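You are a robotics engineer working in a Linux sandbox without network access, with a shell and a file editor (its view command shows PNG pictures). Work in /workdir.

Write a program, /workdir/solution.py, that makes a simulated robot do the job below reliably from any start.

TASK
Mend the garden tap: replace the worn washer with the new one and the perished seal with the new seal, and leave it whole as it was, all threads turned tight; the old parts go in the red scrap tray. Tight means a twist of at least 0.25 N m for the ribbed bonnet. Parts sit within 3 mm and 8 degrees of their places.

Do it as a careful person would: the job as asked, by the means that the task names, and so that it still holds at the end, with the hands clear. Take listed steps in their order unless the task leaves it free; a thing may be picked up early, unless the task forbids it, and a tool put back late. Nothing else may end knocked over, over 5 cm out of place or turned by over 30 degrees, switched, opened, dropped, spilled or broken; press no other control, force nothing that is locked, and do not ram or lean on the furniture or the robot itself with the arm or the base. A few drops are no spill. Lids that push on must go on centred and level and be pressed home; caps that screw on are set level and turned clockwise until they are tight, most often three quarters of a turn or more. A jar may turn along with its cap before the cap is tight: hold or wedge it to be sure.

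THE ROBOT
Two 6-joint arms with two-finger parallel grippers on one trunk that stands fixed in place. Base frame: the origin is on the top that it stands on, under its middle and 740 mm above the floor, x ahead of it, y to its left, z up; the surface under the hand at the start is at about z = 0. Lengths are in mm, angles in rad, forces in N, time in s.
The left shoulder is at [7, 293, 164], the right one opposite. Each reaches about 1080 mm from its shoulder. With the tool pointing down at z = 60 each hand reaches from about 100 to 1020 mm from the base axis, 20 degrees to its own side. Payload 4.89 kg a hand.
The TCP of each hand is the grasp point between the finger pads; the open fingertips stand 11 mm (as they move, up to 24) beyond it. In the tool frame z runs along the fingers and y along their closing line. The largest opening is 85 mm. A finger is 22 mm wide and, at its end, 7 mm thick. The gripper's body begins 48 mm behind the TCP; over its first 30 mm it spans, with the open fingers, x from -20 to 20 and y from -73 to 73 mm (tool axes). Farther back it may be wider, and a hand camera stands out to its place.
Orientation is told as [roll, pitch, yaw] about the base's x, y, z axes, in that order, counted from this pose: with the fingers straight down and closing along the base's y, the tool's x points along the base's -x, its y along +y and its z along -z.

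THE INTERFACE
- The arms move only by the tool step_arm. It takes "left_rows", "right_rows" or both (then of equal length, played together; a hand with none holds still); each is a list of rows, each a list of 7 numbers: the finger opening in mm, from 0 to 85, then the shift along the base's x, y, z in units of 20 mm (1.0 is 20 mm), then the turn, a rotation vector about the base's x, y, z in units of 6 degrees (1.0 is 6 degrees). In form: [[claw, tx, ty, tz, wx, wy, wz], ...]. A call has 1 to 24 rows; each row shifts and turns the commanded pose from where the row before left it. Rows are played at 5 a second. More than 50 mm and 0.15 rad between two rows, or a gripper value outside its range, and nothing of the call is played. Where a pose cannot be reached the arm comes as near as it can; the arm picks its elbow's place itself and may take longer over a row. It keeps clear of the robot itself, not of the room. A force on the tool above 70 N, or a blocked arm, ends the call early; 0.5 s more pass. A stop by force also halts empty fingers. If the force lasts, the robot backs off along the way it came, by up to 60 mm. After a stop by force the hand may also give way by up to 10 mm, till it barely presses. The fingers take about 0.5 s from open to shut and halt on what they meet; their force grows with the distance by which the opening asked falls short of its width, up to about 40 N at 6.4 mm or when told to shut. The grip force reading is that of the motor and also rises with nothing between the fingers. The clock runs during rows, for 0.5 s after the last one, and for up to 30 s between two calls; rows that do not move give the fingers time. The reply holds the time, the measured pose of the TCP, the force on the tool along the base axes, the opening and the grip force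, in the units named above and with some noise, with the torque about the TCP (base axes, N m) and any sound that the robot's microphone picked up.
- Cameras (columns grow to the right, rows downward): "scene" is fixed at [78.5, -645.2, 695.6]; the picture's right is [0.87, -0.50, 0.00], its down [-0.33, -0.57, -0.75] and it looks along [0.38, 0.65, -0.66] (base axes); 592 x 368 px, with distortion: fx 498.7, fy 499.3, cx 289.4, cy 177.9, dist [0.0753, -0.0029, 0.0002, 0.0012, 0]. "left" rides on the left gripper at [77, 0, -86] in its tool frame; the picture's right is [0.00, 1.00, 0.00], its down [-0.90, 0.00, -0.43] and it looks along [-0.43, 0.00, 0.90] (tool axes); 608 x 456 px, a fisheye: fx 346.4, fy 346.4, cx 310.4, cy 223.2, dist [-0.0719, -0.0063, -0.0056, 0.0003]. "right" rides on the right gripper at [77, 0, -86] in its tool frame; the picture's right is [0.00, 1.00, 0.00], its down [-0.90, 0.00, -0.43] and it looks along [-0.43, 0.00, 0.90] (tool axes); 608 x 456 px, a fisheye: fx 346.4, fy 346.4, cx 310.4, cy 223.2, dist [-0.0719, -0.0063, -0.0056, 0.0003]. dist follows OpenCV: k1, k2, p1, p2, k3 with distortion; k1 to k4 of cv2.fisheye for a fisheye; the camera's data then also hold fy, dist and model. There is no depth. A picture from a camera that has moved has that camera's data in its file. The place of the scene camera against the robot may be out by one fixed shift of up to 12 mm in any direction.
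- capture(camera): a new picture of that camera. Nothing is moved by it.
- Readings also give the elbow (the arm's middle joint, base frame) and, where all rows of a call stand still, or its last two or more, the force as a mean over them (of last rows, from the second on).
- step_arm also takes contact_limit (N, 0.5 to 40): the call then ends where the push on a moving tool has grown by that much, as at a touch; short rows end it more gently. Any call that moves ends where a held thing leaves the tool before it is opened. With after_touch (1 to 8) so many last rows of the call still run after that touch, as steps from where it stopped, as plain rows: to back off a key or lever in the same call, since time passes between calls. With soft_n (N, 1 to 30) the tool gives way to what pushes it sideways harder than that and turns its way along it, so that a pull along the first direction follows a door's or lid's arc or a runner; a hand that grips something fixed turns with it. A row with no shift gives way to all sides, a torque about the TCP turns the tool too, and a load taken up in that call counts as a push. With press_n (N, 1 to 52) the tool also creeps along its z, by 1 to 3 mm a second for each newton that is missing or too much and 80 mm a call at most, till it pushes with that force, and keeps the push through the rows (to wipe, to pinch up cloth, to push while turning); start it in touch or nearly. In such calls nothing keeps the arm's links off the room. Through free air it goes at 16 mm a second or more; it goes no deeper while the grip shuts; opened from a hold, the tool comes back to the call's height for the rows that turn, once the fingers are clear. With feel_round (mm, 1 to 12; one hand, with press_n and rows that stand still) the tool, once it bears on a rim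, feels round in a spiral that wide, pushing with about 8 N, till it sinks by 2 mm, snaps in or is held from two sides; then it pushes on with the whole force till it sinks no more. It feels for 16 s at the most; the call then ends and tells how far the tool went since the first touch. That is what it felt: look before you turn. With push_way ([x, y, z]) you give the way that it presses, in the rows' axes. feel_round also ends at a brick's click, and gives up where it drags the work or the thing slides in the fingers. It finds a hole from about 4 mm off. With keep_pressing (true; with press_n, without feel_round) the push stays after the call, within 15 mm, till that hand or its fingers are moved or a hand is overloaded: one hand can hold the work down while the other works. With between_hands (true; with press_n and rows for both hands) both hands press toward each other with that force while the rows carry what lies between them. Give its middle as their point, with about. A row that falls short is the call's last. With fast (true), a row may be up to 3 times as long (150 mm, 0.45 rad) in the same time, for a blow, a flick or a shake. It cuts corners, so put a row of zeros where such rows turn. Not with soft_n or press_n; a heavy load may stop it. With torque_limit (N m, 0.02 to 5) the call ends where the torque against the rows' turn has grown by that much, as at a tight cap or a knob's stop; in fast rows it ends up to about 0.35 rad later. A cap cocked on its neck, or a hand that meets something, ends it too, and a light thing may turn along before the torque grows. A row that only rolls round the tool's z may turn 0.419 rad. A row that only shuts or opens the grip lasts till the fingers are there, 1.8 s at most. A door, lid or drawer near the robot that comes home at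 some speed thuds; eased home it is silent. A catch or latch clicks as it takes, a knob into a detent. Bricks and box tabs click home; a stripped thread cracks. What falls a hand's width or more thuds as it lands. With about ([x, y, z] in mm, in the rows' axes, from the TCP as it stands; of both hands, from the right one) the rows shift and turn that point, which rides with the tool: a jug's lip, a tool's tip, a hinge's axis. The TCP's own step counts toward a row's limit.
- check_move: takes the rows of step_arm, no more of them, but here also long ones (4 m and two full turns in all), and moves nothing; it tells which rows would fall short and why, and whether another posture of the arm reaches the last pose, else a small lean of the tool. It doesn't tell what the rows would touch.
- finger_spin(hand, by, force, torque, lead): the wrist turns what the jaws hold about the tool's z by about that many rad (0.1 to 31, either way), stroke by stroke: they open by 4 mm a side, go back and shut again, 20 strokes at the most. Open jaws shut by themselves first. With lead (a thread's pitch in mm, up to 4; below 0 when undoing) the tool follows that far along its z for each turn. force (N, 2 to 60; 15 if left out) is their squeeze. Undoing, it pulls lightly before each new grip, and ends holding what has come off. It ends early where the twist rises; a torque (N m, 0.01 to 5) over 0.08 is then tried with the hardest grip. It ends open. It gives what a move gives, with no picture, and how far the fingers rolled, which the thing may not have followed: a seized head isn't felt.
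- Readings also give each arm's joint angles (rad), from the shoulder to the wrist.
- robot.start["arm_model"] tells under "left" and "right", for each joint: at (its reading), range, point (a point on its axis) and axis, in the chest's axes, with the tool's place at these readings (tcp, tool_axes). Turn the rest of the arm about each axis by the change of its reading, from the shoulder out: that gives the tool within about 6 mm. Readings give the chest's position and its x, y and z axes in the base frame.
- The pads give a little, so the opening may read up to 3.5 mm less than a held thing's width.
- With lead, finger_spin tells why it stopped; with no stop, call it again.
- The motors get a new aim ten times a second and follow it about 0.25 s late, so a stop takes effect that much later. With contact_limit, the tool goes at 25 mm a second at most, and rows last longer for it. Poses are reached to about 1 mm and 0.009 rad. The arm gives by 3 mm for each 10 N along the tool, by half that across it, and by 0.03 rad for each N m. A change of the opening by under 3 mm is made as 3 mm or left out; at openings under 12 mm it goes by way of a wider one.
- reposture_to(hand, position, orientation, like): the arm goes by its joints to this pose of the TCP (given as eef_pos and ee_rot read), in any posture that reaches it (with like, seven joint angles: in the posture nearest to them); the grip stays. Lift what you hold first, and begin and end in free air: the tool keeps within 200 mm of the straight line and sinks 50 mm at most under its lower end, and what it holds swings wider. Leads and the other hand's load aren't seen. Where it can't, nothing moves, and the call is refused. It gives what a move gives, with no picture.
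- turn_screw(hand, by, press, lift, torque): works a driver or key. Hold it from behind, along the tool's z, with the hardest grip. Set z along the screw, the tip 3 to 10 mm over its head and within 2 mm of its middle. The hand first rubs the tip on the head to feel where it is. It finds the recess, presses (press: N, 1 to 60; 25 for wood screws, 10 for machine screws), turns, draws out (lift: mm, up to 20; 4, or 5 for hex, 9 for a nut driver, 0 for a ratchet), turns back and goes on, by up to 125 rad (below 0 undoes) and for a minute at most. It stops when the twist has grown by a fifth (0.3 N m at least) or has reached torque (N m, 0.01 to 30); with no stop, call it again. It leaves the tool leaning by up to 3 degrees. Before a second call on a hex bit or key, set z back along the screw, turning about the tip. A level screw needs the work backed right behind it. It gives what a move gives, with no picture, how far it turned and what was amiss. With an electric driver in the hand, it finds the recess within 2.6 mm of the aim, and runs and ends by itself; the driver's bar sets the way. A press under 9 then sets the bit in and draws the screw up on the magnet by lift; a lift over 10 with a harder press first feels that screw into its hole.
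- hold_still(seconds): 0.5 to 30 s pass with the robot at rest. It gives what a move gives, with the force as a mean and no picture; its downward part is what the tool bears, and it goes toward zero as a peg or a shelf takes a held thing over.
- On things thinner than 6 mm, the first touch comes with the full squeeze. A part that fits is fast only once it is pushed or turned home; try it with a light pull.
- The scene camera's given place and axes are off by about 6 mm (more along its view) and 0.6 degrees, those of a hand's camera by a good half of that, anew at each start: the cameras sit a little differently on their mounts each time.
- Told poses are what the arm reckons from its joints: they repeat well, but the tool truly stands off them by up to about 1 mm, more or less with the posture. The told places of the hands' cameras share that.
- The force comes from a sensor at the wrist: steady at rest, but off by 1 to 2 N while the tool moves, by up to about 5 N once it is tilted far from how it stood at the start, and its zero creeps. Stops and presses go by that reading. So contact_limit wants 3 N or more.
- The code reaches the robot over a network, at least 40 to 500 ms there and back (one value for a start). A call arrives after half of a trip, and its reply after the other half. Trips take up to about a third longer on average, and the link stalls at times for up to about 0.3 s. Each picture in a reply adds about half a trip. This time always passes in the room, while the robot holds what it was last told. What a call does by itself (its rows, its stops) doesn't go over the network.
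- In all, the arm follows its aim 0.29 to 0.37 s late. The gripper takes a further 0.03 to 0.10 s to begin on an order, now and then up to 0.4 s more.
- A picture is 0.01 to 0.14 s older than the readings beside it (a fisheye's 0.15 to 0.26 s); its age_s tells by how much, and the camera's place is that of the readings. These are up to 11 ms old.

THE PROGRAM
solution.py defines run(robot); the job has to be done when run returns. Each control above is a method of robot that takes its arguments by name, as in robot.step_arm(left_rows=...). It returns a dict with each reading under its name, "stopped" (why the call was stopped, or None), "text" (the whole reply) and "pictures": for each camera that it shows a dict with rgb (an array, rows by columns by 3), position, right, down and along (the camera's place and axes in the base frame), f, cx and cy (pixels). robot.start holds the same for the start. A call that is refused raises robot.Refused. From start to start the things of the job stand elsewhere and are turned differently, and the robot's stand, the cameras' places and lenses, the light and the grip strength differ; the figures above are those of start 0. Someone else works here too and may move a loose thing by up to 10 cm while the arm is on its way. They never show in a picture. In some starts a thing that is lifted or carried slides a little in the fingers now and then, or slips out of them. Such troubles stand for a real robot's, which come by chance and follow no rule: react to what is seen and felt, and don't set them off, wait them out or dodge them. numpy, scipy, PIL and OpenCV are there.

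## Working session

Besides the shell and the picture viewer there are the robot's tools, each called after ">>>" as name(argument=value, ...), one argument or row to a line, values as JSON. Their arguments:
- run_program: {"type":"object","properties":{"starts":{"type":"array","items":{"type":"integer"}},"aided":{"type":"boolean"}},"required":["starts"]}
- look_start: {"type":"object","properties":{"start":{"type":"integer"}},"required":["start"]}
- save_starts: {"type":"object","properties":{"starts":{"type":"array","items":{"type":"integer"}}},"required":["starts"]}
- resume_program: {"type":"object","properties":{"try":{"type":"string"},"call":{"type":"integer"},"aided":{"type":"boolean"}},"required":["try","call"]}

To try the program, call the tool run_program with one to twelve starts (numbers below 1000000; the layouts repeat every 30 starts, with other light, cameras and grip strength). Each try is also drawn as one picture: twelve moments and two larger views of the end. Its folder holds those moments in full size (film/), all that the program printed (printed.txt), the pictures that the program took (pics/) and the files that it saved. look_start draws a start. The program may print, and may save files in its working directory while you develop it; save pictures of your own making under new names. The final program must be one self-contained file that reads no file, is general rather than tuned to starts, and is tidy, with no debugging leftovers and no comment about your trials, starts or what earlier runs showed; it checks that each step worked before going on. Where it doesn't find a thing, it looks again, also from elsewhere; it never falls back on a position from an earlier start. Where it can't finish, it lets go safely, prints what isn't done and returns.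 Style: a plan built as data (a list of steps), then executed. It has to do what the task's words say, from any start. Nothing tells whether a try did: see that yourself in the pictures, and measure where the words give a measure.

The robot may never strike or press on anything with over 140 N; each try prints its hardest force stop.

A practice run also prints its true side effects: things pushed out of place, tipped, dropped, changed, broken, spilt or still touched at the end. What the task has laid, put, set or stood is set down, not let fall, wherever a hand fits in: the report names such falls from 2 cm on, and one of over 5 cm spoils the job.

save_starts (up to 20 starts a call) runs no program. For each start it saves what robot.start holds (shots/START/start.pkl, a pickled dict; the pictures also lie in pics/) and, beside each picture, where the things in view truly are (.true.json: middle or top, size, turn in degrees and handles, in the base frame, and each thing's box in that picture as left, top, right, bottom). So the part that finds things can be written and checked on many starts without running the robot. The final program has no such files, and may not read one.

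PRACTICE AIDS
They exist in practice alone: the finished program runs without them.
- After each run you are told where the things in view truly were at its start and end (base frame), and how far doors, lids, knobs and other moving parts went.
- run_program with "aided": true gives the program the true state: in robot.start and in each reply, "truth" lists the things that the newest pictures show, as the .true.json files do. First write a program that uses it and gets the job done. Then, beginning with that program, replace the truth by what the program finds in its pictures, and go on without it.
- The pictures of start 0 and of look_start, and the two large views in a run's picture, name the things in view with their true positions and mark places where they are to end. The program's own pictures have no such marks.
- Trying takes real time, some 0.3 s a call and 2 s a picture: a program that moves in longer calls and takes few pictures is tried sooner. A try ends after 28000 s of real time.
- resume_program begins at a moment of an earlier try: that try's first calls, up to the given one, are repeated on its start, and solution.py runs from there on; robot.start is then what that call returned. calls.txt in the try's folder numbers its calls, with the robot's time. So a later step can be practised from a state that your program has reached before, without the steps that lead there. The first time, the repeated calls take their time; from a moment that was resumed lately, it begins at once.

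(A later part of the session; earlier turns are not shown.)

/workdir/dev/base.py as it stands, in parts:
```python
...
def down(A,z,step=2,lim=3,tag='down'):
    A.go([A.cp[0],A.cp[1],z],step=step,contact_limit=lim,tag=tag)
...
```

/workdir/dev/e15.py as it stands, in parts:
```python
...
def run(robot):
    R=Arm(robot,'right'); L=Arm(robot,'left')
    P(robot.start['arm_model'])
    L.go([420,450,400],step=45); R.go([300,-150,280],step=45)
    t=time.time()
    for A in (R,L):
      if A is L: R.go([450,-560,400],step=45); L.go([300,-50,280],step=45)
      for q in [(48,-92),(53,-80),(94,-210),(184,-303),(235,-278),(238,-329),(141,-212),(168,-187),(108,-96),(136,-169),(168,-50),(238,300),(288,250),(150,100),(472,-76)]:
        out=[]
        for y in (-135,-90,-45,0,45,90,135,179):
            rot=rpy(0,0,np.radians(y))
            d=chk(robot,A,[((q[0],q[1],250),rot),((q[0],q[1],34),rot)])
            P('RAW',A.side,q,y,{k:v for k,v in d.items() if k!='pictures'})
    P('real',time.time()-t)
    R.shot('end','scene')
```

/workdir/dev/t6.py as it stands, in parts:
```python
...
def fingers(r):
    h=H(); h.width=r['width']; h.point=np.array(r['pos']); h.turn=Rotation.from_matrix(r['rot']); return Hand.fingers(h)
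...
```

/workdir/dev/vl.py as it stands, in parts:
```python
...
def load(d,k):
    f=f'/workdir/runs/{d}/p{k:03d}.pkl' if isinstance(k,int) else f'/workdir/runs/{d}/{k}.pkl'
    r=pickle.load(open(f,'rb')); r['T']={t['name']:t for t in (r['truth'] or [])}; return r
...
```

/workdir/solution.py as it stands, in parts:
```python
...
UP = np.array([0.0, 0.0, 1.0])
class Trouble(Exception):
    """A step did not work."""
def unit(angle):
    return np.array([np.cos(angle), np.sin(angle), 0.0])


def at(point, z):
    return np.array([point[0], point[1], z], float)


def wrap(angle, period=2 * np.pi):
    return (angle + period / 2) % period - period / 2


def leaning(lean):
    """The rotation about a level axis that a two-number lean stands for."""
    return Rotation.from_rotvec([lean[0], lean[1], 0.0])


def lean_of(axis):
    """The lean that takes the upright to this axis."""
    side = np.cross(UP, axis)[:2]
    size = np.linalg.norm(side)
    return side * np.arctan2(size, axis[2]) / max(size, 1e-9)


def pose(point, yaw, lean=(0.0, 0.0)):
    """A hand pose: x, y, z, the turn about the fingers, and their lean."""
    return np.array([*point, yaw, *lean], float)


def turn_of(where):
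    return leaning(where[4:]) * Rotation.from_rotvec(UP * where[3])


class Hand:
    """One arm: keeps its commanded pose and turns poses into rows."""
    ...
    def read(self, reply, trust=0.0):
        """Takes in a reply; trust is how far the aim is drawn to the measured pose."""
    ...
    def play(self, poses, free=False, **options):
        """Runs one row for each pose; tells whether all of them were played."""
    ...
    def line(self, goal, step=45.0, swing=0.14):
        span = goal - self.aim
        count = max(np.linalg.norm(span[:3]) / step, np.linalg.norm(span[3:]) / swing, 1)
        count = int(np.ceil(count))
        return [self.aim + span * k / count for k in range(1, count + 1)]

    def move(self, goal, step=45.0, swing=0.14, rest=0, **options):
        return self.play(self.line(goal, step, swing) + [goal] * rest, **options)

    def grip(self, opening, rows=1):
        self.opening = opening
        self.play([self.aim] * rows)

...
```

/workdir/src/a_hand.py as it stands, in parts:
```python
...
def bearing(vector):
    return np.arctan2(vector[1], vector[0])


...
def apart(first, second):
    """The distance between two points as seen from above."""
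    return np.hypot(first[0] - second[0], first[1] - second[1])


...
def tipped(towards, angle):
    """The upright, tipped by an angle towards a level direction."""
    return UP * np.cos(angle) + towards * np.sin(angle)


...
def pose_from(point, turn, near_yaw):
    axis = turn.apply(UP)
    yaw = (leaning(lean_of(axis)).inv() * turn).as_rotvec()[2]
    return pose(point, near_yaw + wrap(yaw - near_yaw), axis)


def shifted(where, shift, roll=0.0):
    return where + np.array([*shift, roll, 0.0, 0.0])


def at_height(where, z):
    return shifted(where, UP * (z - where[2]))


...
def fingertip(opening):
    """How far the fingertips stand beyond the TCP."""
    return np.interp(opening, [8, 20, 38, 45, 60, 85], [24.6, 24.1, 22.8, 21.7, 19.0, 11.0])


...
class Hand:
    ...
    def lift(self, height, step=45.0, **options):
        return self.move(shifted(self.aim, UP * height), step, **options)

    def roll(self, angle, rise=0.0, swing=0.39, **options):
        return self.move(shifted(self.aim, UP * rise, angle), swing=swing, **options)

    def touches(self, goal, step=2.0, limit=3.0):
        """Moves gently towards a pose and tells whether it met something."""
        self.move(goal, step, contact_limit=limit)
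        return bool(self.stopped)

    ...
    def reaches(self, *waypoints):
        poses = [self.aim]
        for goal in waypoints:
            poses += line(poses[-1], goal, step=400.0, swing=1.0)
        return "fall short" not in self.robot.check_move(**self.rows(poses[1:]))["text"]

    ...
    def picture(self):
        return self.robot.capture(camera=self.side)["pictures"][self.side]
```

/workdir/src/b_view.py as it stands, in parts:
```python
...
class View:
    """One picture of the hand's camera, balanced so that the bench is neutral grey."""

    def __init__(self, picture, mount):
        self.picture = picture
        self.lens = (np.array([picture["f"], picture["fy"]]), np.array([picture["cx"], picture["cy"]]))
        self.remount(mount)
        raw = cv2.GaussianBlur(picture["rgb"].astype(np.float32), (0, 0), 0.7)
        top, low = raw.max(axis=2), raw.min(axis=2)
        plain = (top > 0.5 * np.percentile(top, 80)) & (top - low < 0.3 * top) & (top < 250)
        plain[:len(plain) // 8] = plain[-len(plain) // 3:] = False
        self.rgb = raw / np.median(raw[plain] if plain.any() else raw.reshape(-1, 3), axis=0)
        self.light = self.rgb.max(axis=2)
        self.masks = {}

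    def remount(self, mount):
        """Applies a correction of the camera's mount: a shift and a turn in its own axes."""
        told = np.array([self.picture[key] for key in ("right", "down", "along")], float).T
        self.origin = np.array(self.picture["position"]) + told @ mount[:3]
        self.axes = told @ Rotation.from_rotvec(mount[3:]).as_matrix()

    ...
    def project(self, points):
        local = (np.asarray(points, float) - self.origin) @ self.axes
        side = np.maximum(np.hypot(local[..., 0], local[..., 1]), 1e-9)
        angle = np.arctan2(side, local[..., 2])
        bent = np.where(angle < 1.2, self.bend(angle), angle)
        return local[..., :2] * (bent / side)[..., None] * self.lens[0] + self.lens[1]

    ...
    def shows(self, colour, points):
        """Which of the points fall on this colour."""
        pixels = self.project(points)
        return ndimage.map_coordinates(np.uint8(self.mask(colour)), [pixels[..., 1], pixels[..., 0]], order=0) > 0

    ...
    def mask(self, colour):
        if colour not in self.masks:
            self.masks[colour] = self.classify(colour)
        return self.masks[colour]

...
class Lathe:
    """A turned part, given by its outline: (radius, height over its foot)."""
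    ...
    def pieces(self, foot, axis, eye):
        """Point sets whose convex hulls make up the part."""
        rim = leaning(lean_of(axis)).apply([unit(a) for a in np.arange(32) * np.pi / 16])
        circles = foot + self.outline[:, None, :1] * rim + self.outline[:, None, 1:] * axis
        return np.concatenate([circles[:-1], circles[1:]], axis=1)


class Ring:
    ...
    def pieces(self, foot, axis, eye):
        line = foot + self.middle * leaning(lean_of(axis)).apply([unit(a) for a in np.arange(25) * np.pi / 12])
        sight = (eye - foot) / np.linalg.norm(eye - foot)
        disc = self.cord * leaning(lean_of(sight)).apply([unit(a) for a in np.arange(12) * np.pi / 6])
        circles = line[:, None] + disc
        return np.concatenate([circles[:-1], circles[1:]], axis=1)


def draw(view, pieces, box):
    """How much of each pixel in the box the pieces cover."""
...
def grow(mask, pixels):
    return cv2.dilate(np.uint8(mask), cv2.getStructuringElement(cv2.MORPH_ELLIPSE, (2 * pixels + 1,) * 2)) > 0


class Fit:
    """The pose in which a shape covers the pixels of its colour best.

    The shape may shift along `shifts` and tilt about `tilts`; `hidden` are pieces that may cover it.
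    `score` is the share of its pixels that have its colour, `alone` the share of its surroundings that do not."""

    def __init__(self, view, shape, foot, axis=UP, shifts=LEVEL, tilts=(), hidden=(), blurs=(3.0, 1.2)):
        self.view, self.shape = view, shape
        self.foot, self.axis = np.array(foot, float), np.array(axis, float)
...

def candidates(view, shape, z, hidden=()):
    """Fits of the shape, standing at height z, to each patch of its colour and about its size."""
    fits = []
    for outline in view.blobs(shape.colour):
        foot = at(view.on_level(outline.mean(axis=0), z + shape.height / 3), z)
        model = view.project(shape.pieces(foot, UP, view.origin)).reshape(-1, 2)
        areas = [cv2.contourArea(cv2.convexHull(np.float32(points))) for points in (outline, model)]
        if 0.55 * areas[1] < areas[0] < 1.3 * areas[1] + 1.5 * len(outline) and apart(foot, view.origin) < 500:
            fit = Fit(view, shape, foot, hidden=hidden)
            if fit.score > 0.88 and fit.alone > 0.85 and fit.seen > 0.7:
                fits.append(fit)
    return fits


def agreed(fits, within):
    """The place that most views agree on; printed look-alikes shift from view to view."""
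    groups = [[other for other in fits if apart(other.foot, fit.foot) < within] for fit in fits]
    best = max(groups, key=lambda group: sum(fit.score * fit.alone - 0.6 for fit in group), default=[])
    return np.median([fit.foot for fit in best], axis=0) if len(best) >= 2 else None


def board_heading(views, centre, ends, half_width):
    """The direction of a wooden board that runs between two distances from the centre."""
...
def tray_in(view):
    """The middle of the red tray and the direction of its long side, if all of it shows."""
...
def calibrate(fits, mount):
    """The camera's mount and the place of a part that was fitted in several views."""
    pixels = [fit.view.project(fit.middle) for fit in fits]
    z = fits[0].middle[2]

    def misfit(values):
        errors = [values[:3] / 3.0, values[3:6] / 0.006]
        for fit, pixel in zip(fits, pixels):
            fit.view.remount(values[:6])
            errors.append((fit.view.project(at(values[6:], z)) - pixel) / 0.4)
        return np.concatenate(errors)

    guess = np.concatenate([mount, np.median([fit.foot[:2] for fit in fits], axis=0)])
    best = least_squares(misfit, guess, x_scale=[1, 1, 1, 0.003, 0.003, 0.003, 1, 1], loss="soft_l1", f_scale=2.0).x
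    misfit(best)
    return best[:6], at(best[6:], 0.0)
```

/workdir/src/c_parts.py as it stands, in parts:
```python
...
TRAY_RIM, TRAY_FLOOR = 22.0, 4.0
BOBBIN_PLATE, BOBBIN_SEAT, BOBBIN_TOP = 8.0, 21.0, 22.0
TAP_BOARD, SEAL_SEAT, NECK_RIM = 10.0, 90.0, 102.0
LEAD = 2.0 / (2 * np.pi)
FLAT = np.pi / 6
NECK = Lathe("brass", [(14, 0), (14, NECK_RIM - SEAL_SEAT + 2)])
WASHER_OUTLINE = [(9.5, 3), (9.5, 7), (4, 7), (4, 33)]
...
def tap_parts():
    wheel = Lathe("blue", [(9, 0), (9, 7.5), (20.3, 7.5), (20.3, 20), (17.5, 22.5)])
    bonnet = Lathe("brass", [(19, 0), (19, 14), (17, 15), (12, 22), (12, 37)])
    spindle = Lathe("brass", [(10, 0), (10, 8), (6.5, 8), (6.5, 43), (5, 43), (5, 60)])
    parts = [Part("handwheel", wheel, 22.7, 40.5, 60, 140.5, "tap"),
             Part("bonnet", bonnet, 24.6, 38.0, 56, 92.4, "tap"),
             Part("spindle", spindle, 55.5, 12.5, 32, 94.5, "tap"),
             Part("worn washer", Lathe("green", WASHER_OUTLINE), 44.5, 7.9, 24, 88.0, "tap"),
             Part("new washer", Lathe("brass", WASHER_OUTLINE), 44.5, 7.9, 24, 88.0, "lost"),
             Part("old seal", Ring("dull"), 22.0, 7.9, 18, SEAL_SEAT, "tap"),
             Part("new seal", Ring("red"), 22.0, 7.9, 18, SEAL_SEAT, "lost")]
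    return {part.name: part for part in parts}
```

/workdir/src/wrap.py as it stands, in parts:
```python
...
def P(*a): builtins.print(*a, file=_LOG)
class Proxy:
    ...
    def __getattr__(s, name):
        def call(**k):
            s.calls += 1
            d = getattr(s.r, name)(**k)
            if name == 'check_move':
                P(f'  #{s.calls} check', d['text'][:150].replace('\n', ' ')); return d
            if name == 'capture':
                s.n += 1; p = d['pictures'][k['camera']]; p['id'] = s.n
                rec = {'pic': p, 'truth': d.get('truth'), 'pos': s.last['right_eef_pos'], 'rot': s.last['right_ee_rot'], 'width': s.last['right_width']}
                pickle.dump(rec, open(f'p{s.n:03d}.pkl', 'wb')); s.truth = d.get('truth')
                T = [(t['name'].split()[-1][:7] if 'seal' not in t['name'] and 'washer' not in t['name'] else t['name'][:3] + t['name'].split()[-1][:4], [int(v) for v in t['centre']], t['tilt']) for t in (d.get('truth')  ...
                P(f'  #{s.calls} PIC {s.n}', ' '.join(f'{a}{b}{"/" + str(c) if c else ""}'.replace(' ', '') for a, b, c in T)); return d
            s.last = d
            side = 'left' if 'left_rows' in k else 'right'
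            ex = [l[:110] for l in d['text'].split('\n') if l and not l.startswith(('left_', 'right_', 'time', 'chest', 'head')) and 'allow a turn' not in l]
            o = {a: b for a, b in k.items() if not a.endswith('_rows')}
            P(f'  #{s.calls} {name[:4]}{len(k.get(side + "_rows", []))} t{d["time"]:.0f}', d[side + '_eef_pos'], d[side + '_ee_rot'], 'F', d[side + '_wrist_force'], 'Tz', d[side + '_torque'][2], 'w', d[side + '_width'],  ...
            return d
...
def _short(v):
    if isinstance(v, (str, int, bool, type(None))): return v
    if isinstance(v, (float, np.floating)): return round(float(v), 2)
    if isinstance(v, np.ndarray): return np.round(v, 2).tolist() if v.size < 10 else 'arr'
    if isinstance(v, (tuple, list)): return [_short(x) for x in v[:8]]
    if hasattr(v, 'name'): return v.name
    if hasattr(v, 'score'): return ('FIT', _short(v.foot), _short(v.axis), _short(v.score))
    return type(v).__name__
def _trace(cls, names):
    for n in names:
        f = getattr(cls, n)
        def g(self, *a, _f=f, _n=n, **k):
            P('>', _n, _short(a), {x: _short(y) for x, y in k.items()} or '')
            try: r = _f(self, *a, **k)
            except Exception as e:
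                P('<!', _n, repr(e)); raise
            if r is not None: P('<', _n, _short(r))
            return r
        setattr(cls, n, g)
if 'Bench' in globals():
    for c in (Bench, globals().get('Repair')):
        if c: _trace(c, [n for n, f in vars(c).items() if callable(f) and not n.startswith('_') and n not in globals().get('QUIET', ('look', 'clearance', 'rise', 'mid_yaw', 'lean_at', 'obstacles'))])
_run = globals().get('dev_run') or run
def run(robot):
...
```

```bash
cd /workdir; python - <<'EOF'
s=open('src/b_view.py').read()
old=s[s.index("class Fit:"):s.index("def candidates(")]
new='''class Window:
    """The piece of a view round a shape: its pixels of the shape's colour, and those that tell anything."""

    def __init__(self, view, shape, foot, axis, hidden, margin):
        self.view, self.shape = view, shape
        pixels = view.project(shape.pieces(foot, axis, view.origin)).reshape(-1, 2)
        low = np.maximum(pixels.min(axis=0) - margin, 0).astype(int)
        high = np.minimum(pixels.max(axis=0) + margin, view.light.shape[::-1]).astype(int)
        self.box, self.usable = (*low, *high), bool(np.all(high - low >= 2 * margin))
        if self.usable:
            inside = np.s_[low[1]:high[1], low[0]:high[0]]
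            unknown = grow(view.mask("dark")[inside], 1) | (draw(view, [*view.fingers, *hidden], self.box) > 0)
            if shape.colour == "brass":
                unknown |= view.mask("red")[inside]
            self.colour = view.mask(shape.colour)[inside]
            self.known = self.colour | ~unknown

    def cover(self, foot, axis):
        return draw(self.view, self.shape.pieces(foot, axis, self.view.origin), self.box)

    def terms(self, here, nudged, blur):
        """Blurred images: the change with each nudge, the change with a swelling, and the misfit."""
        cover = self.cover(*here)
        foreign = self.colour & ~grow(cover > 0.5, int(3 * blur + 2))
        weight = self.known & ~grow(foreign, int(3 * blur + 3))
        images = [self.cover(*ahead) - self.cover(*back) for ahead, back in nudged]
        images += [cv2.dilate(cover, cv2.getStructuringElement(cv2.MORPH_ELLIPSE, (3, 3))) - cover, self.colour - cover]
        return np.array([cv2.GaussianBlur(image * weight, (0, 0), blur).ravel() for image in images], float)

    def tally(self, foot, axis):
        inside = self.cover(foot, axis) > 0.5
        band = grow(inside, 7) & ~grow(inside, 3) & self.known
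        shown = inside & self.known
        return [np.sum(pixels) for pixels in (inside, shown, shown & grow(self.colour, 1), band, band & ~self.colour)]


class Fit:
    """The pose in which a shape covers the pixels of its colour best, in one view or several.

    The shape may move along `shifts` and turn about `tilts`; `hidden` are pieces that may cover it.
    seen: the share of it that can show; score: the share of that which has its colour;
    alone: the share of its surroundings which has not."""

    def __init__(self, views, shape, foot, axis=UP, shifts=LEVEL, tilts=(), hidden=(), blurs=(3.0, 1.2)):
        self.views, self.shape, self.shifts, self.tilts = views, shape, shifts, tilts
        self.foot, self.axis = np.array(foot, float), np.array(axis, float)
        windows = [Window(view, shape, self.foot, self.axis, hidden, 9 + 4 * blurs[0]) for view in views]
        windows = [window for window in windows if window.usable]
        if windows and len(shifts) + len(tilts):
            for blur in blurs:
                self.descend(windows, blur)
        inside, shown, coloured, band, clear = sum((np.array(w.tally(self.foot, self.axis)) for w in windows), np.zeros(5))
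        self.seen, self.alone = shown / max(inside, 1), clear / max(band, 1)
        self.score = coloured / shown if self.seen > 0.2 else 0.0

    def moved(self, step):
        """Foot and axis after a step, all of whose numbers are in mm."""
        half = self.shape.height / 2
        turn = sum((s * t for s, t in zip(step[len(self.shifts):], self.tilts)), np.zeros(3))
        axis = Rotation.from_rotvec(turn / max(half, self.shape.radius)).apply(self.axis)
        return self.foot + half * (self.axis - axis) + sum(s * d for s, d in zip(step, self.shifts)), axis

    def descend(self, windows, blur):
        """Gauss-Newton steps; one more unknown takes up the swelling of blurred colour."""
        count = len(self.shifts) + len(self.tilts)
        pixel = np.linalg.norm(self.foot - self.views[0].origin) / self.views[0].lens[0][0]
        for _ in range(12):
            nudged = [(self.moved(nudge), self.moved(-nudge)) for nudge in np.eye(count) * pixel / 2]
            terms = np.hstack([window.terms((self.foot, self.axis), nudged, blur) for window in windows])
            normal = terms[:-1] @ terms[:-1].T
            damping = 3e-4 * np.trace(normal) / count + 0.02
            step = np.linalg.solve(normal + damping * np.eye(count + 1), terms[:-1] @ terms[-1])[:count]
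            step *= min(1.0, 3 * blur / max(np.abs(step).max(), 1e-9))
            self.foot, self.axis = self.moved(step * pixel)
            if np.abs(step).max() < 0.04 * blur:
                break

    @property
    def middle(self):
        return self.foot + self.axis * self.shape.height / 2

    @property
    def tilt(self):
        return np.linalg.norm(lean_of(self.axis))

    @property
    def merit(self):
        return self.score * self.alone


'''
s=s.replace(old,new)
s=s.replace("fit = Fit(view, shape, foot, hidden=hidden)","fit = Fit([view], shape, foot)").replace("def candidates(view, shape, z, hidden=()):","def candidates(view, shape, z):")
s=s.replace("fit.score * fit.alone - 0.6","fit.merit - 0.6")
s=s.replace("fit.view.project(fit.middle)","fit.views[0].project(fit.middle)").replace("fit.view.remount","fit.views[0].remount").replace("fit.view.project(at","fit.views[0].project(at")
s=s.replace('''    def __init__(self, picture, mount):
        self.picture = picture
''','''    def __init__(self, picture, mount, fingers=()):
        self.picture, self.fingers = picture, fingers
''')
open('src/b_view.py','w').write(s)
s=open('src/c_parts.py').read()
s=s.replace('NECK = Lathe("brass", [(14, 0), (14, NECK_RIM - SEAL_SEAT + 2)])','NECK = Lathe("brass", [(14, NECK_RIM - 4), (14, NECK_RIM), (4.5, NECK_RIM), (4.5, NECK_RIM + 20)])')
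open('src/c_parts.py','w').write(s)
EOF
cat > src/d_bench.py <<'EOF'


# -------------------------------------------------------------------------------------- bench

CELL = 4.0
GRID = np.stack(np.meshgrid(np.arange(0, 680, CELL), np.arange(-560, 480, CELL), [0.0], indexing="ij"), axis=-1)[:, :, 0]
VANTAGES = [((330, -190), 0.0), ((190, -170), 0.0), ((200, 130), 0.0), ((330, 110), 0.0)]
MORE_VANTAGES = [((300, -60), 3.0), ((320, -330), 0.0), ((260, -160), -1.6), ((280, 60), 1.6), ((450, -40), 0.0)]
OVERHEAD = 330.0


def sample(chart, points):
    cells = (np.asarray(points)[..., :2] - GRID[0, 0, :2]) / CELL
    return ndimage.map_coordinates(chart, np.moveaxis(np.atleast_2d(cells), -1, 0), order=1, mode="nearest")


def hand_balls(opening):
    """Spheres (x, y, z, radius) round the upright hand, from its TCP; the camera is at -x."""
    half = opening / 2
    finger = [(0, half + 4, 10 - fingertip(opening), 10), (0, half + 7, 5, 13), (0, half + 18, 30, 15), (0, half / 2 + 36, 60, 19)]
    body = [(0, 0, 75, 35), (0, 0, 125, 45), (-45, 0, 105, 25), (-77, 0, 98, 28)]
    return np.array(finger + [(x, -y, z, radius) for x, y, z, radius in finger] + body, float)


class Bench:
    """What is known of the bench, and the careful moves over it."""

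    def __init__(self, robot):
        self.robot = robot
        self.hand = Hand(robot, "right")
        self.base = at(robot.start["arm_model"]["right"]["point"][0], 0.0)
        self.parts = tap_parts()
        self.mount = np.zeros(6)
        self.tap = self.heading = self.tray = self.tray_way = self.bobbin = None
        self.free = self.room = None
        self.held = self.held_foot = self.held_axis = None
        self.bad_spots = []

    # -- reach and clearance

    def mid_yaw(self, point):
        """The yaw in the middle of the wrist's range over this point."""
        return bearing(point - self.base) - np.arcsin(min(127.0 / apart(point, self.base), 0.9))

    def yaws(self, point, first=0.0, every=np.pi / 12):
        """The yaws that the wrist has over a point, out of those that are so far apart."""
        yaws = first + every * np.arange(-40, 41)
        return yaws[np.abs(yaws - self.mid_yaw(point)) < 2.85]

    def lean_at(self, point):
        """Close to the arm's base the wrist has to lean outwards."""
        return tipped(unit(bearing(point - self.base)), np.clip((248.0 - apart(point, self.base)) / 242.0, 0.0, 0.6))

    def tap_top(self):
        tops = [part.seat + part.shape.height for part in self.parts.values() if part.place == "tap"]
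        return max(NECK_RIM + 6, *tops, 0.0)

    def cruise(self):
        """The height at which fingers and load pass over the tap."""
        return self.tap_top() + 22.0 + max(26.0, self.held.grip + 4 if self.held else 0.0)

    def obstacles(self, but):
        balls = [(*at(self.tap, z), 22) for z in np.arange(20, self.tap_top() - 15, 12)]
        balls += [(*at(self.tap + d * unit(self.heading), z), 18) for d in range(-55, 111, 15) for z in (30, 68)]
        along, across = unit(self.tray_way), unit(self.tray_way + np.pi / 2)
        rim = [(a, b) for a in np.linspace(-64, 64, 14) for b in (-44, 44)] + [(a, b) for a in (-64, 64) for b in range(-40, 41, 10)]
        balls += [(*at(self.tray + a * along + b * across, TRAY_RIM - 5), 5) for a, b in rim]
        if self.parts["new seal"] is not but and (but is None or but.foot is None or apart(but.foot, self.bobbin) > 20):
            balls.append((*at(self.bobbin, -12), 40))
        for part in self.parts.values():
            if part is not but and part.place in ("bench", "tray"):
                balls += [(*(part.foot + part.axis * up), part.shape.radius) for up in np.arange(-10, part.shape.height, 15)[1:]]
        return np.array(balls, float)

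    def choose(self, options, opening, but=None):
        """Of (penalty, pose) pairs, the pose in reach that keeps the hand clearest of everything."""
        balls, obstacles = hand_balls(opening), self.obstacles(but)

        def cost(option):
            centres = option[1][:3] + turn_of(option[1]).apply(balls[:, :3])
            gaps = np.linalg.norm(centres[:, None] - obstacles[:, :3], axis=2) - obstacles[:, 3]
            gaps = np.minimum(gaps.min(axis=1), sample(self.room, centres) + 0.25 * centres[:, 2]) - balls[:, 3]
            return option[0] + np.sum(np.maximum(16.0 - gaps, 0.0) ** 2)

        for _, goal in sorted(options, key=cost)[:14]:
            if self.hand.reaches(*self.route(goal), shifted(goal, -6 * UP)):
                return goal
        raise Trouble("no pose for this is in reach")

    def route(self, goal):
        """Waypoints: up, across and down, and over the top of anything tall on the way."""
        start = self.hand.aim
        if apart(goal, start) < 15 and np.abs(goal[3:] - start[3:]).max() < 0.3:
            return [goal]
        height = self.cruise()
        if self.room is not None:
            room = sample(self.room, np.linspace(start, goal, 30))
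            height = OVERHEAD if room.min() < min(30.0, room[0] - 5, room[-1] - 5) else height
        corners = [at_height(end, height) for end in (start, goal) if end[2] < height - 1]
        return corners + [goal]

    def go(self, goal, rest=1):
        poses = [self.hand.aim]
        for corner in self.route(goal):
            only_rolls = np.abs(np.delete(corner - poses[-1], 3) * [1, 1, 1, 100, 100]).max() < 0.8
            poses += line(poses[-1], corner, swing=0.39 if only_rolls else 0.14)
        arrived = self.hand.play(poses[1:] + [goal] * rest, free=True)
        self.check_hold()
        if not arrived and (self.hand.stopped or np.linalg.norm(self.hand.point - goal[:3]) > 3):
            raise Trouble("the arm did not get there")

    def align(self, goal):
        """Goes to a pose and takes out what is left of the arm's own error."""
        self.go(goal)
        for _ in range(2):
            if apart(self.hand.point, goal) > 0.45:
                self.hand.aim[:2] = self.hand.point[:2]
                self.hand.move(goal, rest=1)

    def descend(self, goal, limit=3.0, slow=12.0):
        """Comes down to a pose, slowly at the end; tells whether it met something on the way."""
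        way = goal[:3] - self.hand.aim[:3]
        near = shifted(goal, -way * min(1.0, slow / max(np.linalg.norm(way), 1e-6)))
        self.hand.play(line(self.hand.aim, near, step=5.0) + line(near, goal, step=1.5), contact_limit=limit)
        self.check_hold()
        return bool(self.hand.stopped)

    def rise(self):
        if self.hand.aim[2] < self.cruise():
            self.go(at_height(self.hand.aim, self.cruise()), rest=0)

    # -- looking

    def look(self):
        return View(self.hand.picture(), self.mount, self.hand.fingers())

    def views_from(self, vantages):
        """Goes to one high place after another and yields what is seen there."""
        self.hand.opening = self.hand.opening if self.held else 85.0
        for point, yaw in vantages:
            try:
                self.go(pose(at(point, OVERHEAD), yaw))
            except Trouble:
                continue
            yield self.look()

    def on_bench(self, fits):
        """Drops the fits that lie in the leaflet or the robot."""
        return [fit for fit in fits if sample(self.room, fit.foot)[0] > 0]

    def chart(self, views):
        """Maps how far each point of the bench is from anything (free) and from anything tall (room)."""
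        bare = np.any([view.shows("bare", GRID) for view in views], axis=0)
        self.free = CELL * ndimage.distance_transform_edt(bare)
        along = (GRID - self.tap) @ unit(self.heading)
        board = (np.abs(along - 32) < 115) & (np.abs((GRID - self.tap) @ unit(self.heading + np.pi / 2)) < 55)
        islands, _ = ndimage.label(ndimage.binary_opening(~bare & ~board, iterations=2, border_value=1))
        coast = np.unique([*islands[0], *islands[-1], *islands[:, 0], *islands[:, -1]])
        self.room = CELL * ndimage.distance_transform_edt(~np.isin(islands, coast[coast > 0]))

    def floor_at(self, point):
        """The height of what a thing rests on at this point."""
        def within(middle, way, reach):
            return np.all(np.abs(np.array([unit(way), unit(way + np.pi / 2)]) @ (point - middle)) < reach)

        if apart(point, self.bobbin) < 12:
            return BOBBIN_TOP
        if within(self.tray, self.tray_way, (63, 43)):
            return TRAY_FLOOR
        return TAP_BOARD if within(self.tap + 32 * unit(self.heading), self.heading, (98, 38)) else 0.0

    def sight(self, view, part):
        """Looks for a loose part in a view, first where it was; notes where it is."""
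        if part.place != "lost":
            fit = Fit([view], part.shape, part.foot, blurs=(5.0, 2.5, 1.2))
            if fit.score > 0.9 and fit.alone > 0.7 and fit.seen > 0.5:
                part.foot = fit.foot
                return True
        others = [other.foot for other in self.parts.values() if other is not part and other.place in ("bench", "tray")]
        fits = [fit for fit in self.on_bench(candidates(view, part.shape, 0.0))
                if apart(fit.foot, self.tap) > 30 and all(apart(fit.foot, foot) > 12 for foot in others)]
        if fits:
            fit = max(fits, key=lambda fit: fit.merit - apart(fit.foot, part.foot) / 1000)
            part.foot, part.axis, part.place = at(fit.foot, self.floor_at(fit.foot)), UP, "bench"
        return bool(fits)

    def search(self, part):
        part.place = "lost"
        near = part.foot + max(0.0, 290 - apart(part.foot, self.base)) * unit(bearing(part.foot - self.base))
        for view in self.views_from([(near, 0.0)] + VANTAGES + MORE_VANTAGES):
            if self.sight(view, part):
                return
        raise Trouble(f"the {part.name} is not to be seen")

    # -- holding

    def grasp(self, part, foot, axis=UP):
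        """Shuts the jaws on a part that stands so; tells whether it is in them."""
        hand = self.hand
        hand.grip(0.0)
        if abs(hand.width - part.width) > 2.2:
            hand.grip(part.opening)
            return False
        self.held, part.place = part, "hand"
        self.held_foot, self.held_axis = hand.turn.inv().apply([foot - hand.point, axis])
        if isinstance(part.shape, Lathe):
            self.held_foot[1] = self.held_axis[1] = 0.0
            self.held_axis /= np.linalg.norm(self.held_axis)
        part.twist -= hand.pose[3]
        return True

    def in_hand(self):
        """Where the held part's foot is, and its axis."""
        foot, axis = self.hand.turn.apply([self.held_foot, self.held_axis])
        return self.hand.point + foot, axis

    def carrying(self, foot, yaw, axis=UP):
        """The hand's pose that puts the held part there."""
        level = Rotation.from_rotvec(UP * yaw)
        turn = Rotation.align_vectors([axis], [level.apply(self.held_axis)])[0] * level
        return pose_from(foot - turn.apply(self.held_foot), turn, yaw)

    def check_hold(self):
        part = self.held
        if part and (self.hand.width < part.width - 4 or "left the tool" in self.hand.text):
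            self.hand.grip(0.0)
            if self.hand.width < part.width - 4:
                self.held, part.foot, part.place = None, at(self.hand.point, 0.0), "lost"
                raise Trouble(f"the {part.name} slipped out of the fingers")

    def release(self, place, opening=None):
        part = self.held
        part.foot, part.axis, part.place = self.in_hand()[0], UP, place
        part.foot[2] = part.seat if place == "tap" else self.floor_at(part.foot)
        part.twist += self.hand.pose[3]
        self.held = None
        self.hand.grip(opening or part.opening)

    def inspect(self):
        """Looks at the held part; tells how far it is from where it was gripped."""
        foot, axis = self.in_hand()
        across, closing, along = self.hand.turn.as_matrix().T
        view = self.look()
        fit = Fit([view], self.held.shape, foot, axis, shifts=(across, along), tilts=(closing,))
        self.note = (self.hand.turn.inv().apply(fit.foot - foot), self.hand.turn.inv().apply(fit.axis - axis), fit.score, fit.seen)
        return view, self.note

    def astride(self, part, yaw):
        """The pose for gripping a part that stands on the bench."""
        lean = self.lean_at(part.foot)
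        return pose(part.foot + (part.grip - 20) * UP + 20 * lean, yaw, lean)

    def fetch(self, part):
        """Picks a part up from wherever it stands."""
        for _ in range(5):
            if part.place == "lost":
                self.search(part)
            lean = self.lean_at(part.foot)
            options = [(5 * abs(wrap(yaw - part.twist - self.heading + np.pi, np.pi)) + 2 * abs(yaw)
                        + 4000 * (lean @ unit(yaw + np.pi / 2)) ** 2, self.astride(part, yaw)) for yaw in self.yaws(part.foot)]
            self.hand.opening = part.opening
            goal, expected = self.choose(options, part.opening, part), part.foot
            self.go(at_height(goal, part.foot[2] + max(part.shape.height + 62, 105)))
            if not self.sight(self.look(), part):
                part.place = "lost"
            elif apart(part.foot, expected) < 10:
                goal = self.astride(part, goal[3])
                self.align(at_height(goal, part.foot[2] + part.shape.height + 36))
                if not self.descend(goal, limit=4.0, slow=4.0) and self.grasp(part, part.foot):
                    return
                self.rise()
        raise Trouble(f"the {part.name} could not be picked up")

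    def free_spot(self):
        """A bare place near the tap with room for the hand all round."""
        def lack(have, want):
            return 10 * np.maximum(want - have, 0.0)

        def away(point):
            return np.linalg.norm(GRID - at(point, 0.0), axis=2)

        cost = away(self.tap) + lack(self.free, 52) + lack(self.room, 80) + lack(away(self.base), 290) + lack(GRID[..., 0], 120)
        taken = [part.foot for part in self.parts.values() if part.place == "bench"] + self.bad_spots
        for point, distance in [(foot, 85) for foot in taken] + [(self.bobbin, 110), (self.tray, 125), (self.tap, 105)]:
            cost += lack(away(point), distance)
        return GRID[np.unravel_index(np.argmin(cost), cost.shape)].copy()

    def over(self, spot):
        """Carries the held part over a spot; gives the pose that sets it down there."""
        options = [(5 * abs(yaw), self.carrying(spot, yaw, self.lean_at(spot))) for yaw in self.yaws(spot)]
        goal = self.choose(options, self.held.opening, self.held)
        self.go(at_height(goal, self.cruise()))
        return goal

    def set_down(self, goal, place):
        self.go(shifted(goal, 22 * UP), rest=0)
        if not self.descend(shifted(goal, -7 * UP)):
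            raise Trouble(f"the {self.held.name} met nothing to stand on")
        self.release(place)

    def put_aside(self):
        """Stands the held part on a bare spot of the bench."""
        for _ in range(4):
            spot = self.free_spot()
            goal = self.over(spot)
            view, _ = self.inspect()
            patch = spot + np.array([radius * unit(angle) for radius in range(4, 40, 6) for angle in np.arange(0, 6.2, 0.3)])
            if np.mean(np.any([view.shows(colour, patch) for colour in ("brass", "red", "blue", "green")], axis=0)) < 0.03:
                return self.set_down(goal, "bench")
            self.bad_spots.append(spot)
        raise Trouble("no bare spot was found")

    def over_tray(self, offset):
        """Carries the held part over the tray, looks where that is now, and gives the pose to set it down."""
        for _ in range(3):
            goal = self.over(self.tray + offset * unit(self.tray_way))
            found = tray_in(self.inspect()[0])
            for view in () if found else self.views_from([(self.tray, 0.0)] + VANTAGES + MORE_VANTAGES):
                found = tray_in(view)
                if found:
                    break
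            if not found:
                break
            moved = apart(found[0], self.tray)
            self.tray, self.tray_way = found[0], self.tray_way + wrap(found[1] - self.tray_way, np.pi)
            if moved < 5:
                return goal
        raise Trouble("the scrap tray is not to be seen")
EOF
cat > src/e_repair.py <<'EOF'


# ------------------------------------------------------------------------------------- repair

class Repair(Bench):
    """The steps of the job. Each looks at how things stand first, so it can be run again."""

    def __init__(self, robot):
        super().__init__(robot)
        self.home = self.across = 0.0

    def stow_left_arm(self):
        left = Hand(self.robot, "left")
        left.move(at_height(left.aim, max(left.aim[2], 480.0)))
        left.move(pose((500, 300, 600), 0.0))
        left.move(pose((530, 290, 780), 0.0, tipped(-AHEAD, 1.4)))
        if left.point[2] < 600:
            raise Trouble("the left arm is still in the way")

    def survey(self):
        """Finds the tap, learns how the camera sits by looking at it from all sides, and finds the rest."""
        wheel, washer, seal = (self.parts[name] for name in ("handwheel", "new washer", "new seal"))
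        views, foot = [], None
        for view in self.views_from(VANTAGES + MORE_VANTAGES):
            views.append(view)
            if len(views) >= len(VANTAGES):
                foot = agreed([fit for seen in views for fit in candidates(seen, wheel.shape, wheel.seat)], 16)
                if foot is not None:
                    break
        if foot is None:
            raise Trouble("the tap is not to be seen")
        for height, yaw in [(300, 0.0), (205, 0.0), (205, -1.57), (205, 1.57), (205, 3.14), (300, 3.14)]:
            self.go(pose(at(foot, height), yaw))
            views.append(self.look())
        for blurs in [(7.0, 3.0, 1.2), (1.2,)]:
            fits = [Fit([view], wheel.shape, foot, blurs=blurs) for view in views]
            fits = [fit for fit in fits if fit.merit > 0.85 and fit.seen > 0.85]
            if len(fits) < 5:
                raise Trouble("the handwheel does not show clearly")
            self.mount, self.tap = calibrate(fits, self.mount)
            foot = at(self.tap, wheel.seat)
            for view in views:
                view.remount(self.mount)
        self.heading = board_heading(views, at(self.tap, TAP_BOARD), (-65, 130), 37)
        self.home = wrap(self.heading - np.pi / 2, np.pi)
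        self.across = self.home + wrap(self.mid_yaw(self.tap) - self.home - np.pi / 2, np.pi) * 0 - np.pi / 2
        self.chart(views)
        more = self.views_from(MORE_VANTAGES)
        while True:
            trays = [found for found in map(tray_in, views) if found]
            washer.foot = agreed(self.on_bench(fit for view in views for fit in candidates(view, washer.shape, 0.0)), 6)
            seal.foot = agreed(self.on_bench(fit for view in views for fit in candidates(view, seal.shape, BOBBIN_SEAT)), 6)
            if trays and washer.foot is not None and seal.foot is not None:
                break
            views.append(next(more, None))
            if views[-1] is None:
                raise Trouble("the tray, the new washer or the new seal is not to be seen")
        (self.tray, self.tray_way), self.bobbin = trays[-1], seal.foot
        washer.place = seal.place = "bench"

    # -- stripping the tap

    def grasp_in_tap(self, part, yaw):
        foot = at(self.tap, part.seat)
        goal = pose(foot + part.grip * UP, yaw)
        self.hand.opening = part.opening
        self.align(at_height(goal, self.tap_top() + 32))
        if self.descend(goal, limit=5.0, slow=2.0) or not self.grasp(part, foot):
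            raise Trouble(f"the {part.name} could not be gripped")

    def draw_out(self, part, height, step):
        self.hand.lift(height, step)
        self.check_hold()
        if self.hand.force[2] < -8:
            self.release("tap")
            raise Trouble(f"the {part.name} does not come off")

    def take_off(self, name):
        """Pulls a part straight up off the tap and stands it on the bench."""
        part = self.parts[name]
        if part.place == "tap":
            self.grasp_in_tap(part, self.across)
            self.draw_out(part, 21.0, 3.0)
            self.put_aside()
        if part.place == "lost":
            self.search(part)

    def stroke(self):
        """The two ends of the longest turn that the wrist can make on the bonnet."""
        bonnet = self.parts["bonnet"]
        middle, point = self.mid_yaw(self.tap), at(self.tap, bonnet.seat + bonnet.grip)
        for low, high in [(-2.65, 2.55), (0.0, 2.55), (-2.65, -1.3), (1.0, 2.55)]:
            ends = [pose(point, middle + angle) for angle in np.linspace(low, high, 12)]
            if self.hand.reaches(*self.route(ends[0]), *ends[1:]):
                return middle + low, middle + high
        raise Trouble("the wrist has no room to turn the bonnet")

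    def unscrew_bonnet(self):
        bonnet, hand = self.parts["bonnet"], self.hand
        if bonnet.place == "tap":
            low, high = self.stroke()
            self.grasp_in_tap(bonnet, low)
            z, turned = hand.aim[2], 0.0
            while True:
                idle = hand.force[2]
                hand.lift(1.5)
                hand.roll(high - low, LEAD * (high - low), rest=2)
                z, turned = z + LEAD * (high - low), turned + high - low
                if turned > 15 and hand.force[2] > idle - 3.5:
                    hand.lift(4.0, rest=2)
                    if hand.force[2] > idle - 6.0:
                        break
                hand.grip(bonnet.opening - 6, rows=1)
                hand.move(pose(at(self.tap, z), hand.aim[3]))
                if turned > 50:
                    self.release("tap")
                    raise Trouble("the bonnet does not come off")
                hand.roll(low - hand.aim[3])
                hand.grip(0.0, rows=1)
            self.draw_out(bonnet, self.tap_top() + bonnet.grip + 6 - hand.aim[2], 10.0)
            self.put_aside()
        if bonnet.place == "lost":
            self.search(bonnet)

    def take_worn_washer(self):
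        washer = self.parts["worn washer"]
        if washer.place == "tap":
            self.grasp_in_tap(washer, self.across)
            self.draw_out(washer, 21.0, 7.0)
        else:
            self.fetch(washer)

    def scrap_worn_washer(self):
        washer = self.parts["worn washer"]
        if washer.place != "tray":
            self.take_worn_washer()
            self.set_down(self.over_tray(30.0), "tray")
            self.go(at_height(self.hand.aim, 120.0))
            if not self.sight(self.look(), washer) or self.floor_at(washer.foot) != TRAY_FLOOR:
                raise Trouble("the worn washer does not show in the tray")
            washer.place = "tray"

    # -- seals: they can only be held by their wall once one side stands proud of the post they are on

    def grasp_wall(self, seal, centre, axis, outward, yaw, reach):
        """Feels for the top with one finger inside the ring, and shuts on its wall."""
        lean = self.lean_at(centre)
        tip = centre + reach * unit(outward)
        goal = pose(tip + fingertip(seal.opening) * lean, yaw, lean)
        self.hand.opening = seal.opening
        self.align(shifted(goal, 20 * UP))
        if not self.descend(shifted(goal, -9 * UP), slow=20.0):
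            return False
        self.hand.lift(0.5)
        if not self.grasp(seal, centre, axis):
            return False
        self.held_foot[1] = np.sign(self.held_foot[1]) * (seal.shape.middle - 2.2)
        self.draw_out(seal, 25.0, 5.0)
        return True

    def raise_old_seal(self):
        """Lifts the seal from outside with the fingertips and leaves it aslant on the neck's rim."""
        hand, over = self.hand, pose(at(self.tap, 0.0), self.across)
        hand.opening = 31.0
        self.align(at_height(over, 130.0))
        if not self.descend(at_height(over, 110.0), limit=8.0, slow=20.0):
            return
        level = np.clip(hand.point[2] - 114.9, -1.0, 1.0)
        hand.opening = 46.0
        hand.move(at_height(over, 120.0), rest=1)
        self.align(at_height(over, 109.8 + level))
        hand.grip(33.0, rows=3)
        centre, low, hang = at(self.tap, 100.5 + level), unit(self.heading), 19.8
        hand.move(at_height(hand.aim, centre[2] + hang), step=3.0)
        drift = at(hand.aim[:3] - self.tap, 0.0)
        slants = [(share, tipped(low, np.radians(25) * share)) for share in np.linspace(0, 1, 7)[1:]]
        hand.play([pose(centre + drift + 2.4 * share ** 2 * low + hang * axis, self.across, axis) for share, axis in slants])
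        hand.lift(-1.5, rest=1)
        hand.grip(44.0)
        hand.lift(30.0)

    def scrap_old_seal(self):
        seal = self.parts["old seal"]
        for _ in range(4):
            if seal.place == "tap":
                self.raise_old_seal()
                high = self.heading + np.pi + FLAT / 2
                yaw = self.home + wrap(high - np.pi / 2 - self.home, np.pi)
                self.grasp_wall(seal, at(self.tap, NECK_RIM - 2), tipped(unit(self.heading), 0.44), high, yaw, 10.5)
        if seal.place == "hand":
            self.held_foot[2] = -26.0
            self.held_axis = UP
            self.set_down(self.over_tray(-24.0), "tray")
            self.go(at_height(self.hand.aim, 100.0))
            self.seen_in_tray(seal)
        if seal.place != "tray":
            raise Trouble("the old seal is not in the tray")

    def seen_in_tray(self, seal):
        fits = [Fit([self.look()], seal.shape, seal.foot + 2 * UP, blurs=(8.0, 4.0, 1.5))]
        return fits[0]

    def find_bobbin(self):
        """Looks at the new seal from close above; gives its fit and the bobbin plate's direction."""
        seal = self.parts["new seal"]
        for _ in range(4):
            lean = self.lean_at(seal.foot)
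            options = [(5 * abs(yaw), pose(at(seal.foot, 100.0) + 40 * lean, yaw, lean)) for yaw in self.yaws(seal.foot)]
            self.hand.opening = self.hand.opening if self.held else 46.0
            self.go(at_height(self.choose(options, 46.0, seal), max(140.0, self.cruise() if self.held else 0.0)))
            view = self.look()
            fit = Fit([view], seal.shape, seal.foot, seal.axis, tilts=LEVEL, blurs=(6.0, 3.0, 1.5))
            if fit.merit > 0.8 and fit.seen > 0.5:
                seal.foot, seal.axis, self.bobbin = fit.foot, fit.axis, fit.foot
                return fit, board_heading([view], at(fit.foot, BOBBIN_PLATE), (-30, 30), 30)
            for view in self.views_from([(seal.foot, 0.0)] + VANTAGES + MORE_VANTAGES):
                fits = self.on_bench(candidates(view, seal.shape, BOBBIN_SEAT))
                if fits:
                    seal.foot = max(fits, key=lambda fit: fit.merit).foot
                    break
        raise Trouble("the new seal is not to be seen")

    def raise_new_seal(self):
        """Leaves the new seal aslant on its bobbin; the worn washer stands in it meanwhile, so it cannot fall off."""
        seal, washer, hand = self.parts["new seal"], self.parts["worn washer"], self.hand
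        if washer.place != "bench" or apart(washer.foot, self.bobbin) > 6:
            self.take_worn_washer()
            _, self.flats = self.find_bobbin()
            self.set_down(self.over(at(self.bobbin, BOBBIN_TOP)), "bench")
        lean, outward = self.lean_at(self.bobbin), bearing(self.bobbin - self.base)
        options = [(5 * abs(yaw) + 4000 * (lean @ unit(yaw + np.pi / 2)) ** 2, pose(at(self.bobbin, BOBBIN_SEAT) + 17 * lean, yaw, lean))
                   for yaw in self.yaws(self.bobbin, self.flats, FLAT)]
        hand.opening = 46.0
        goal = self.choose(options, 46.0, seal)
        highs = [goal[3] + turn + skew for turn in (0, np.pi) for skew in (-FLAT / 2, FLAT / 2)]
        options = [(3 * abs(yaw) + 100 * lean[:2] @ -unit(high)[:2] + index * 1e-3,
                    pose(at(self.bobbin, BOBBIN_TOP) + 11 * unit(high) + 24 * lean, yaw, lean))
                   for index, high in enumerate(highs) for yaw in self.yaws(self.bobbin, high + np.pi / 2, np.pi)]
        wall = self.choose(options, 18.0, seal)
        self.high, self.wall_yaw = bearing(wall[:3] - 24 * lean - self.bobbin), wall[3]
        self.align(shifted(goal, 45 * UP))
        if self.descend(goal, limit=4.0, slow=2.0):
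            raise Trouble("the fingers do not get down beside the new seal")
        hand.grip(33.0, rows=3)
        hand.lift(4.5, step=2.0)
        hand.move(shifted(hand.aim, -4 * unit(self.high)), step=2.0, rest=1)
        hand.grip(44.0)
        seal.foot, seal.axis = at(self.bobbin - 3 * unit(self.high), BOBBIN_SEAT + 1.3), tipped(-unit(self.high), 0.16)

    def take_new_seal(self):
        seal = self.parts["new seal"]
        for _ in range(4):
            fit, _ = self.find_bobbin()
            if fit.tilt > 0.06 and self.grasp_wall(seal, fit.foot, fit.axis, self.high, self.wall_yaw, 14.0):
                return
            seal.foot, seal.axis = at(seal.foot, BOBBIN_SEAT), UP
            if self.find_bobbin()[0].tilt < 0.07:
                self.raise_new_seal()
                self.scrap_worn_washer()
        raise Trouble("the new seal could not be picked up")

    def hang_new_seal(self):
        """Hooks the seal's far side over the neck and lets go of it."""
        seal, hand = self.parts["new seal"], self.hand
        if seal.place == "tap":
            return
        self.take_new_seal()
        far = unit(self.home + np.pi / 2) * np.sign(self.held_foot[1])
        slant = tipped(far, np.radians(20))
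        self.go(self.carrying(at(self.tap + 2.5 * far, 130.0), self.home, slant))
        foot, axis = self.in_hand()
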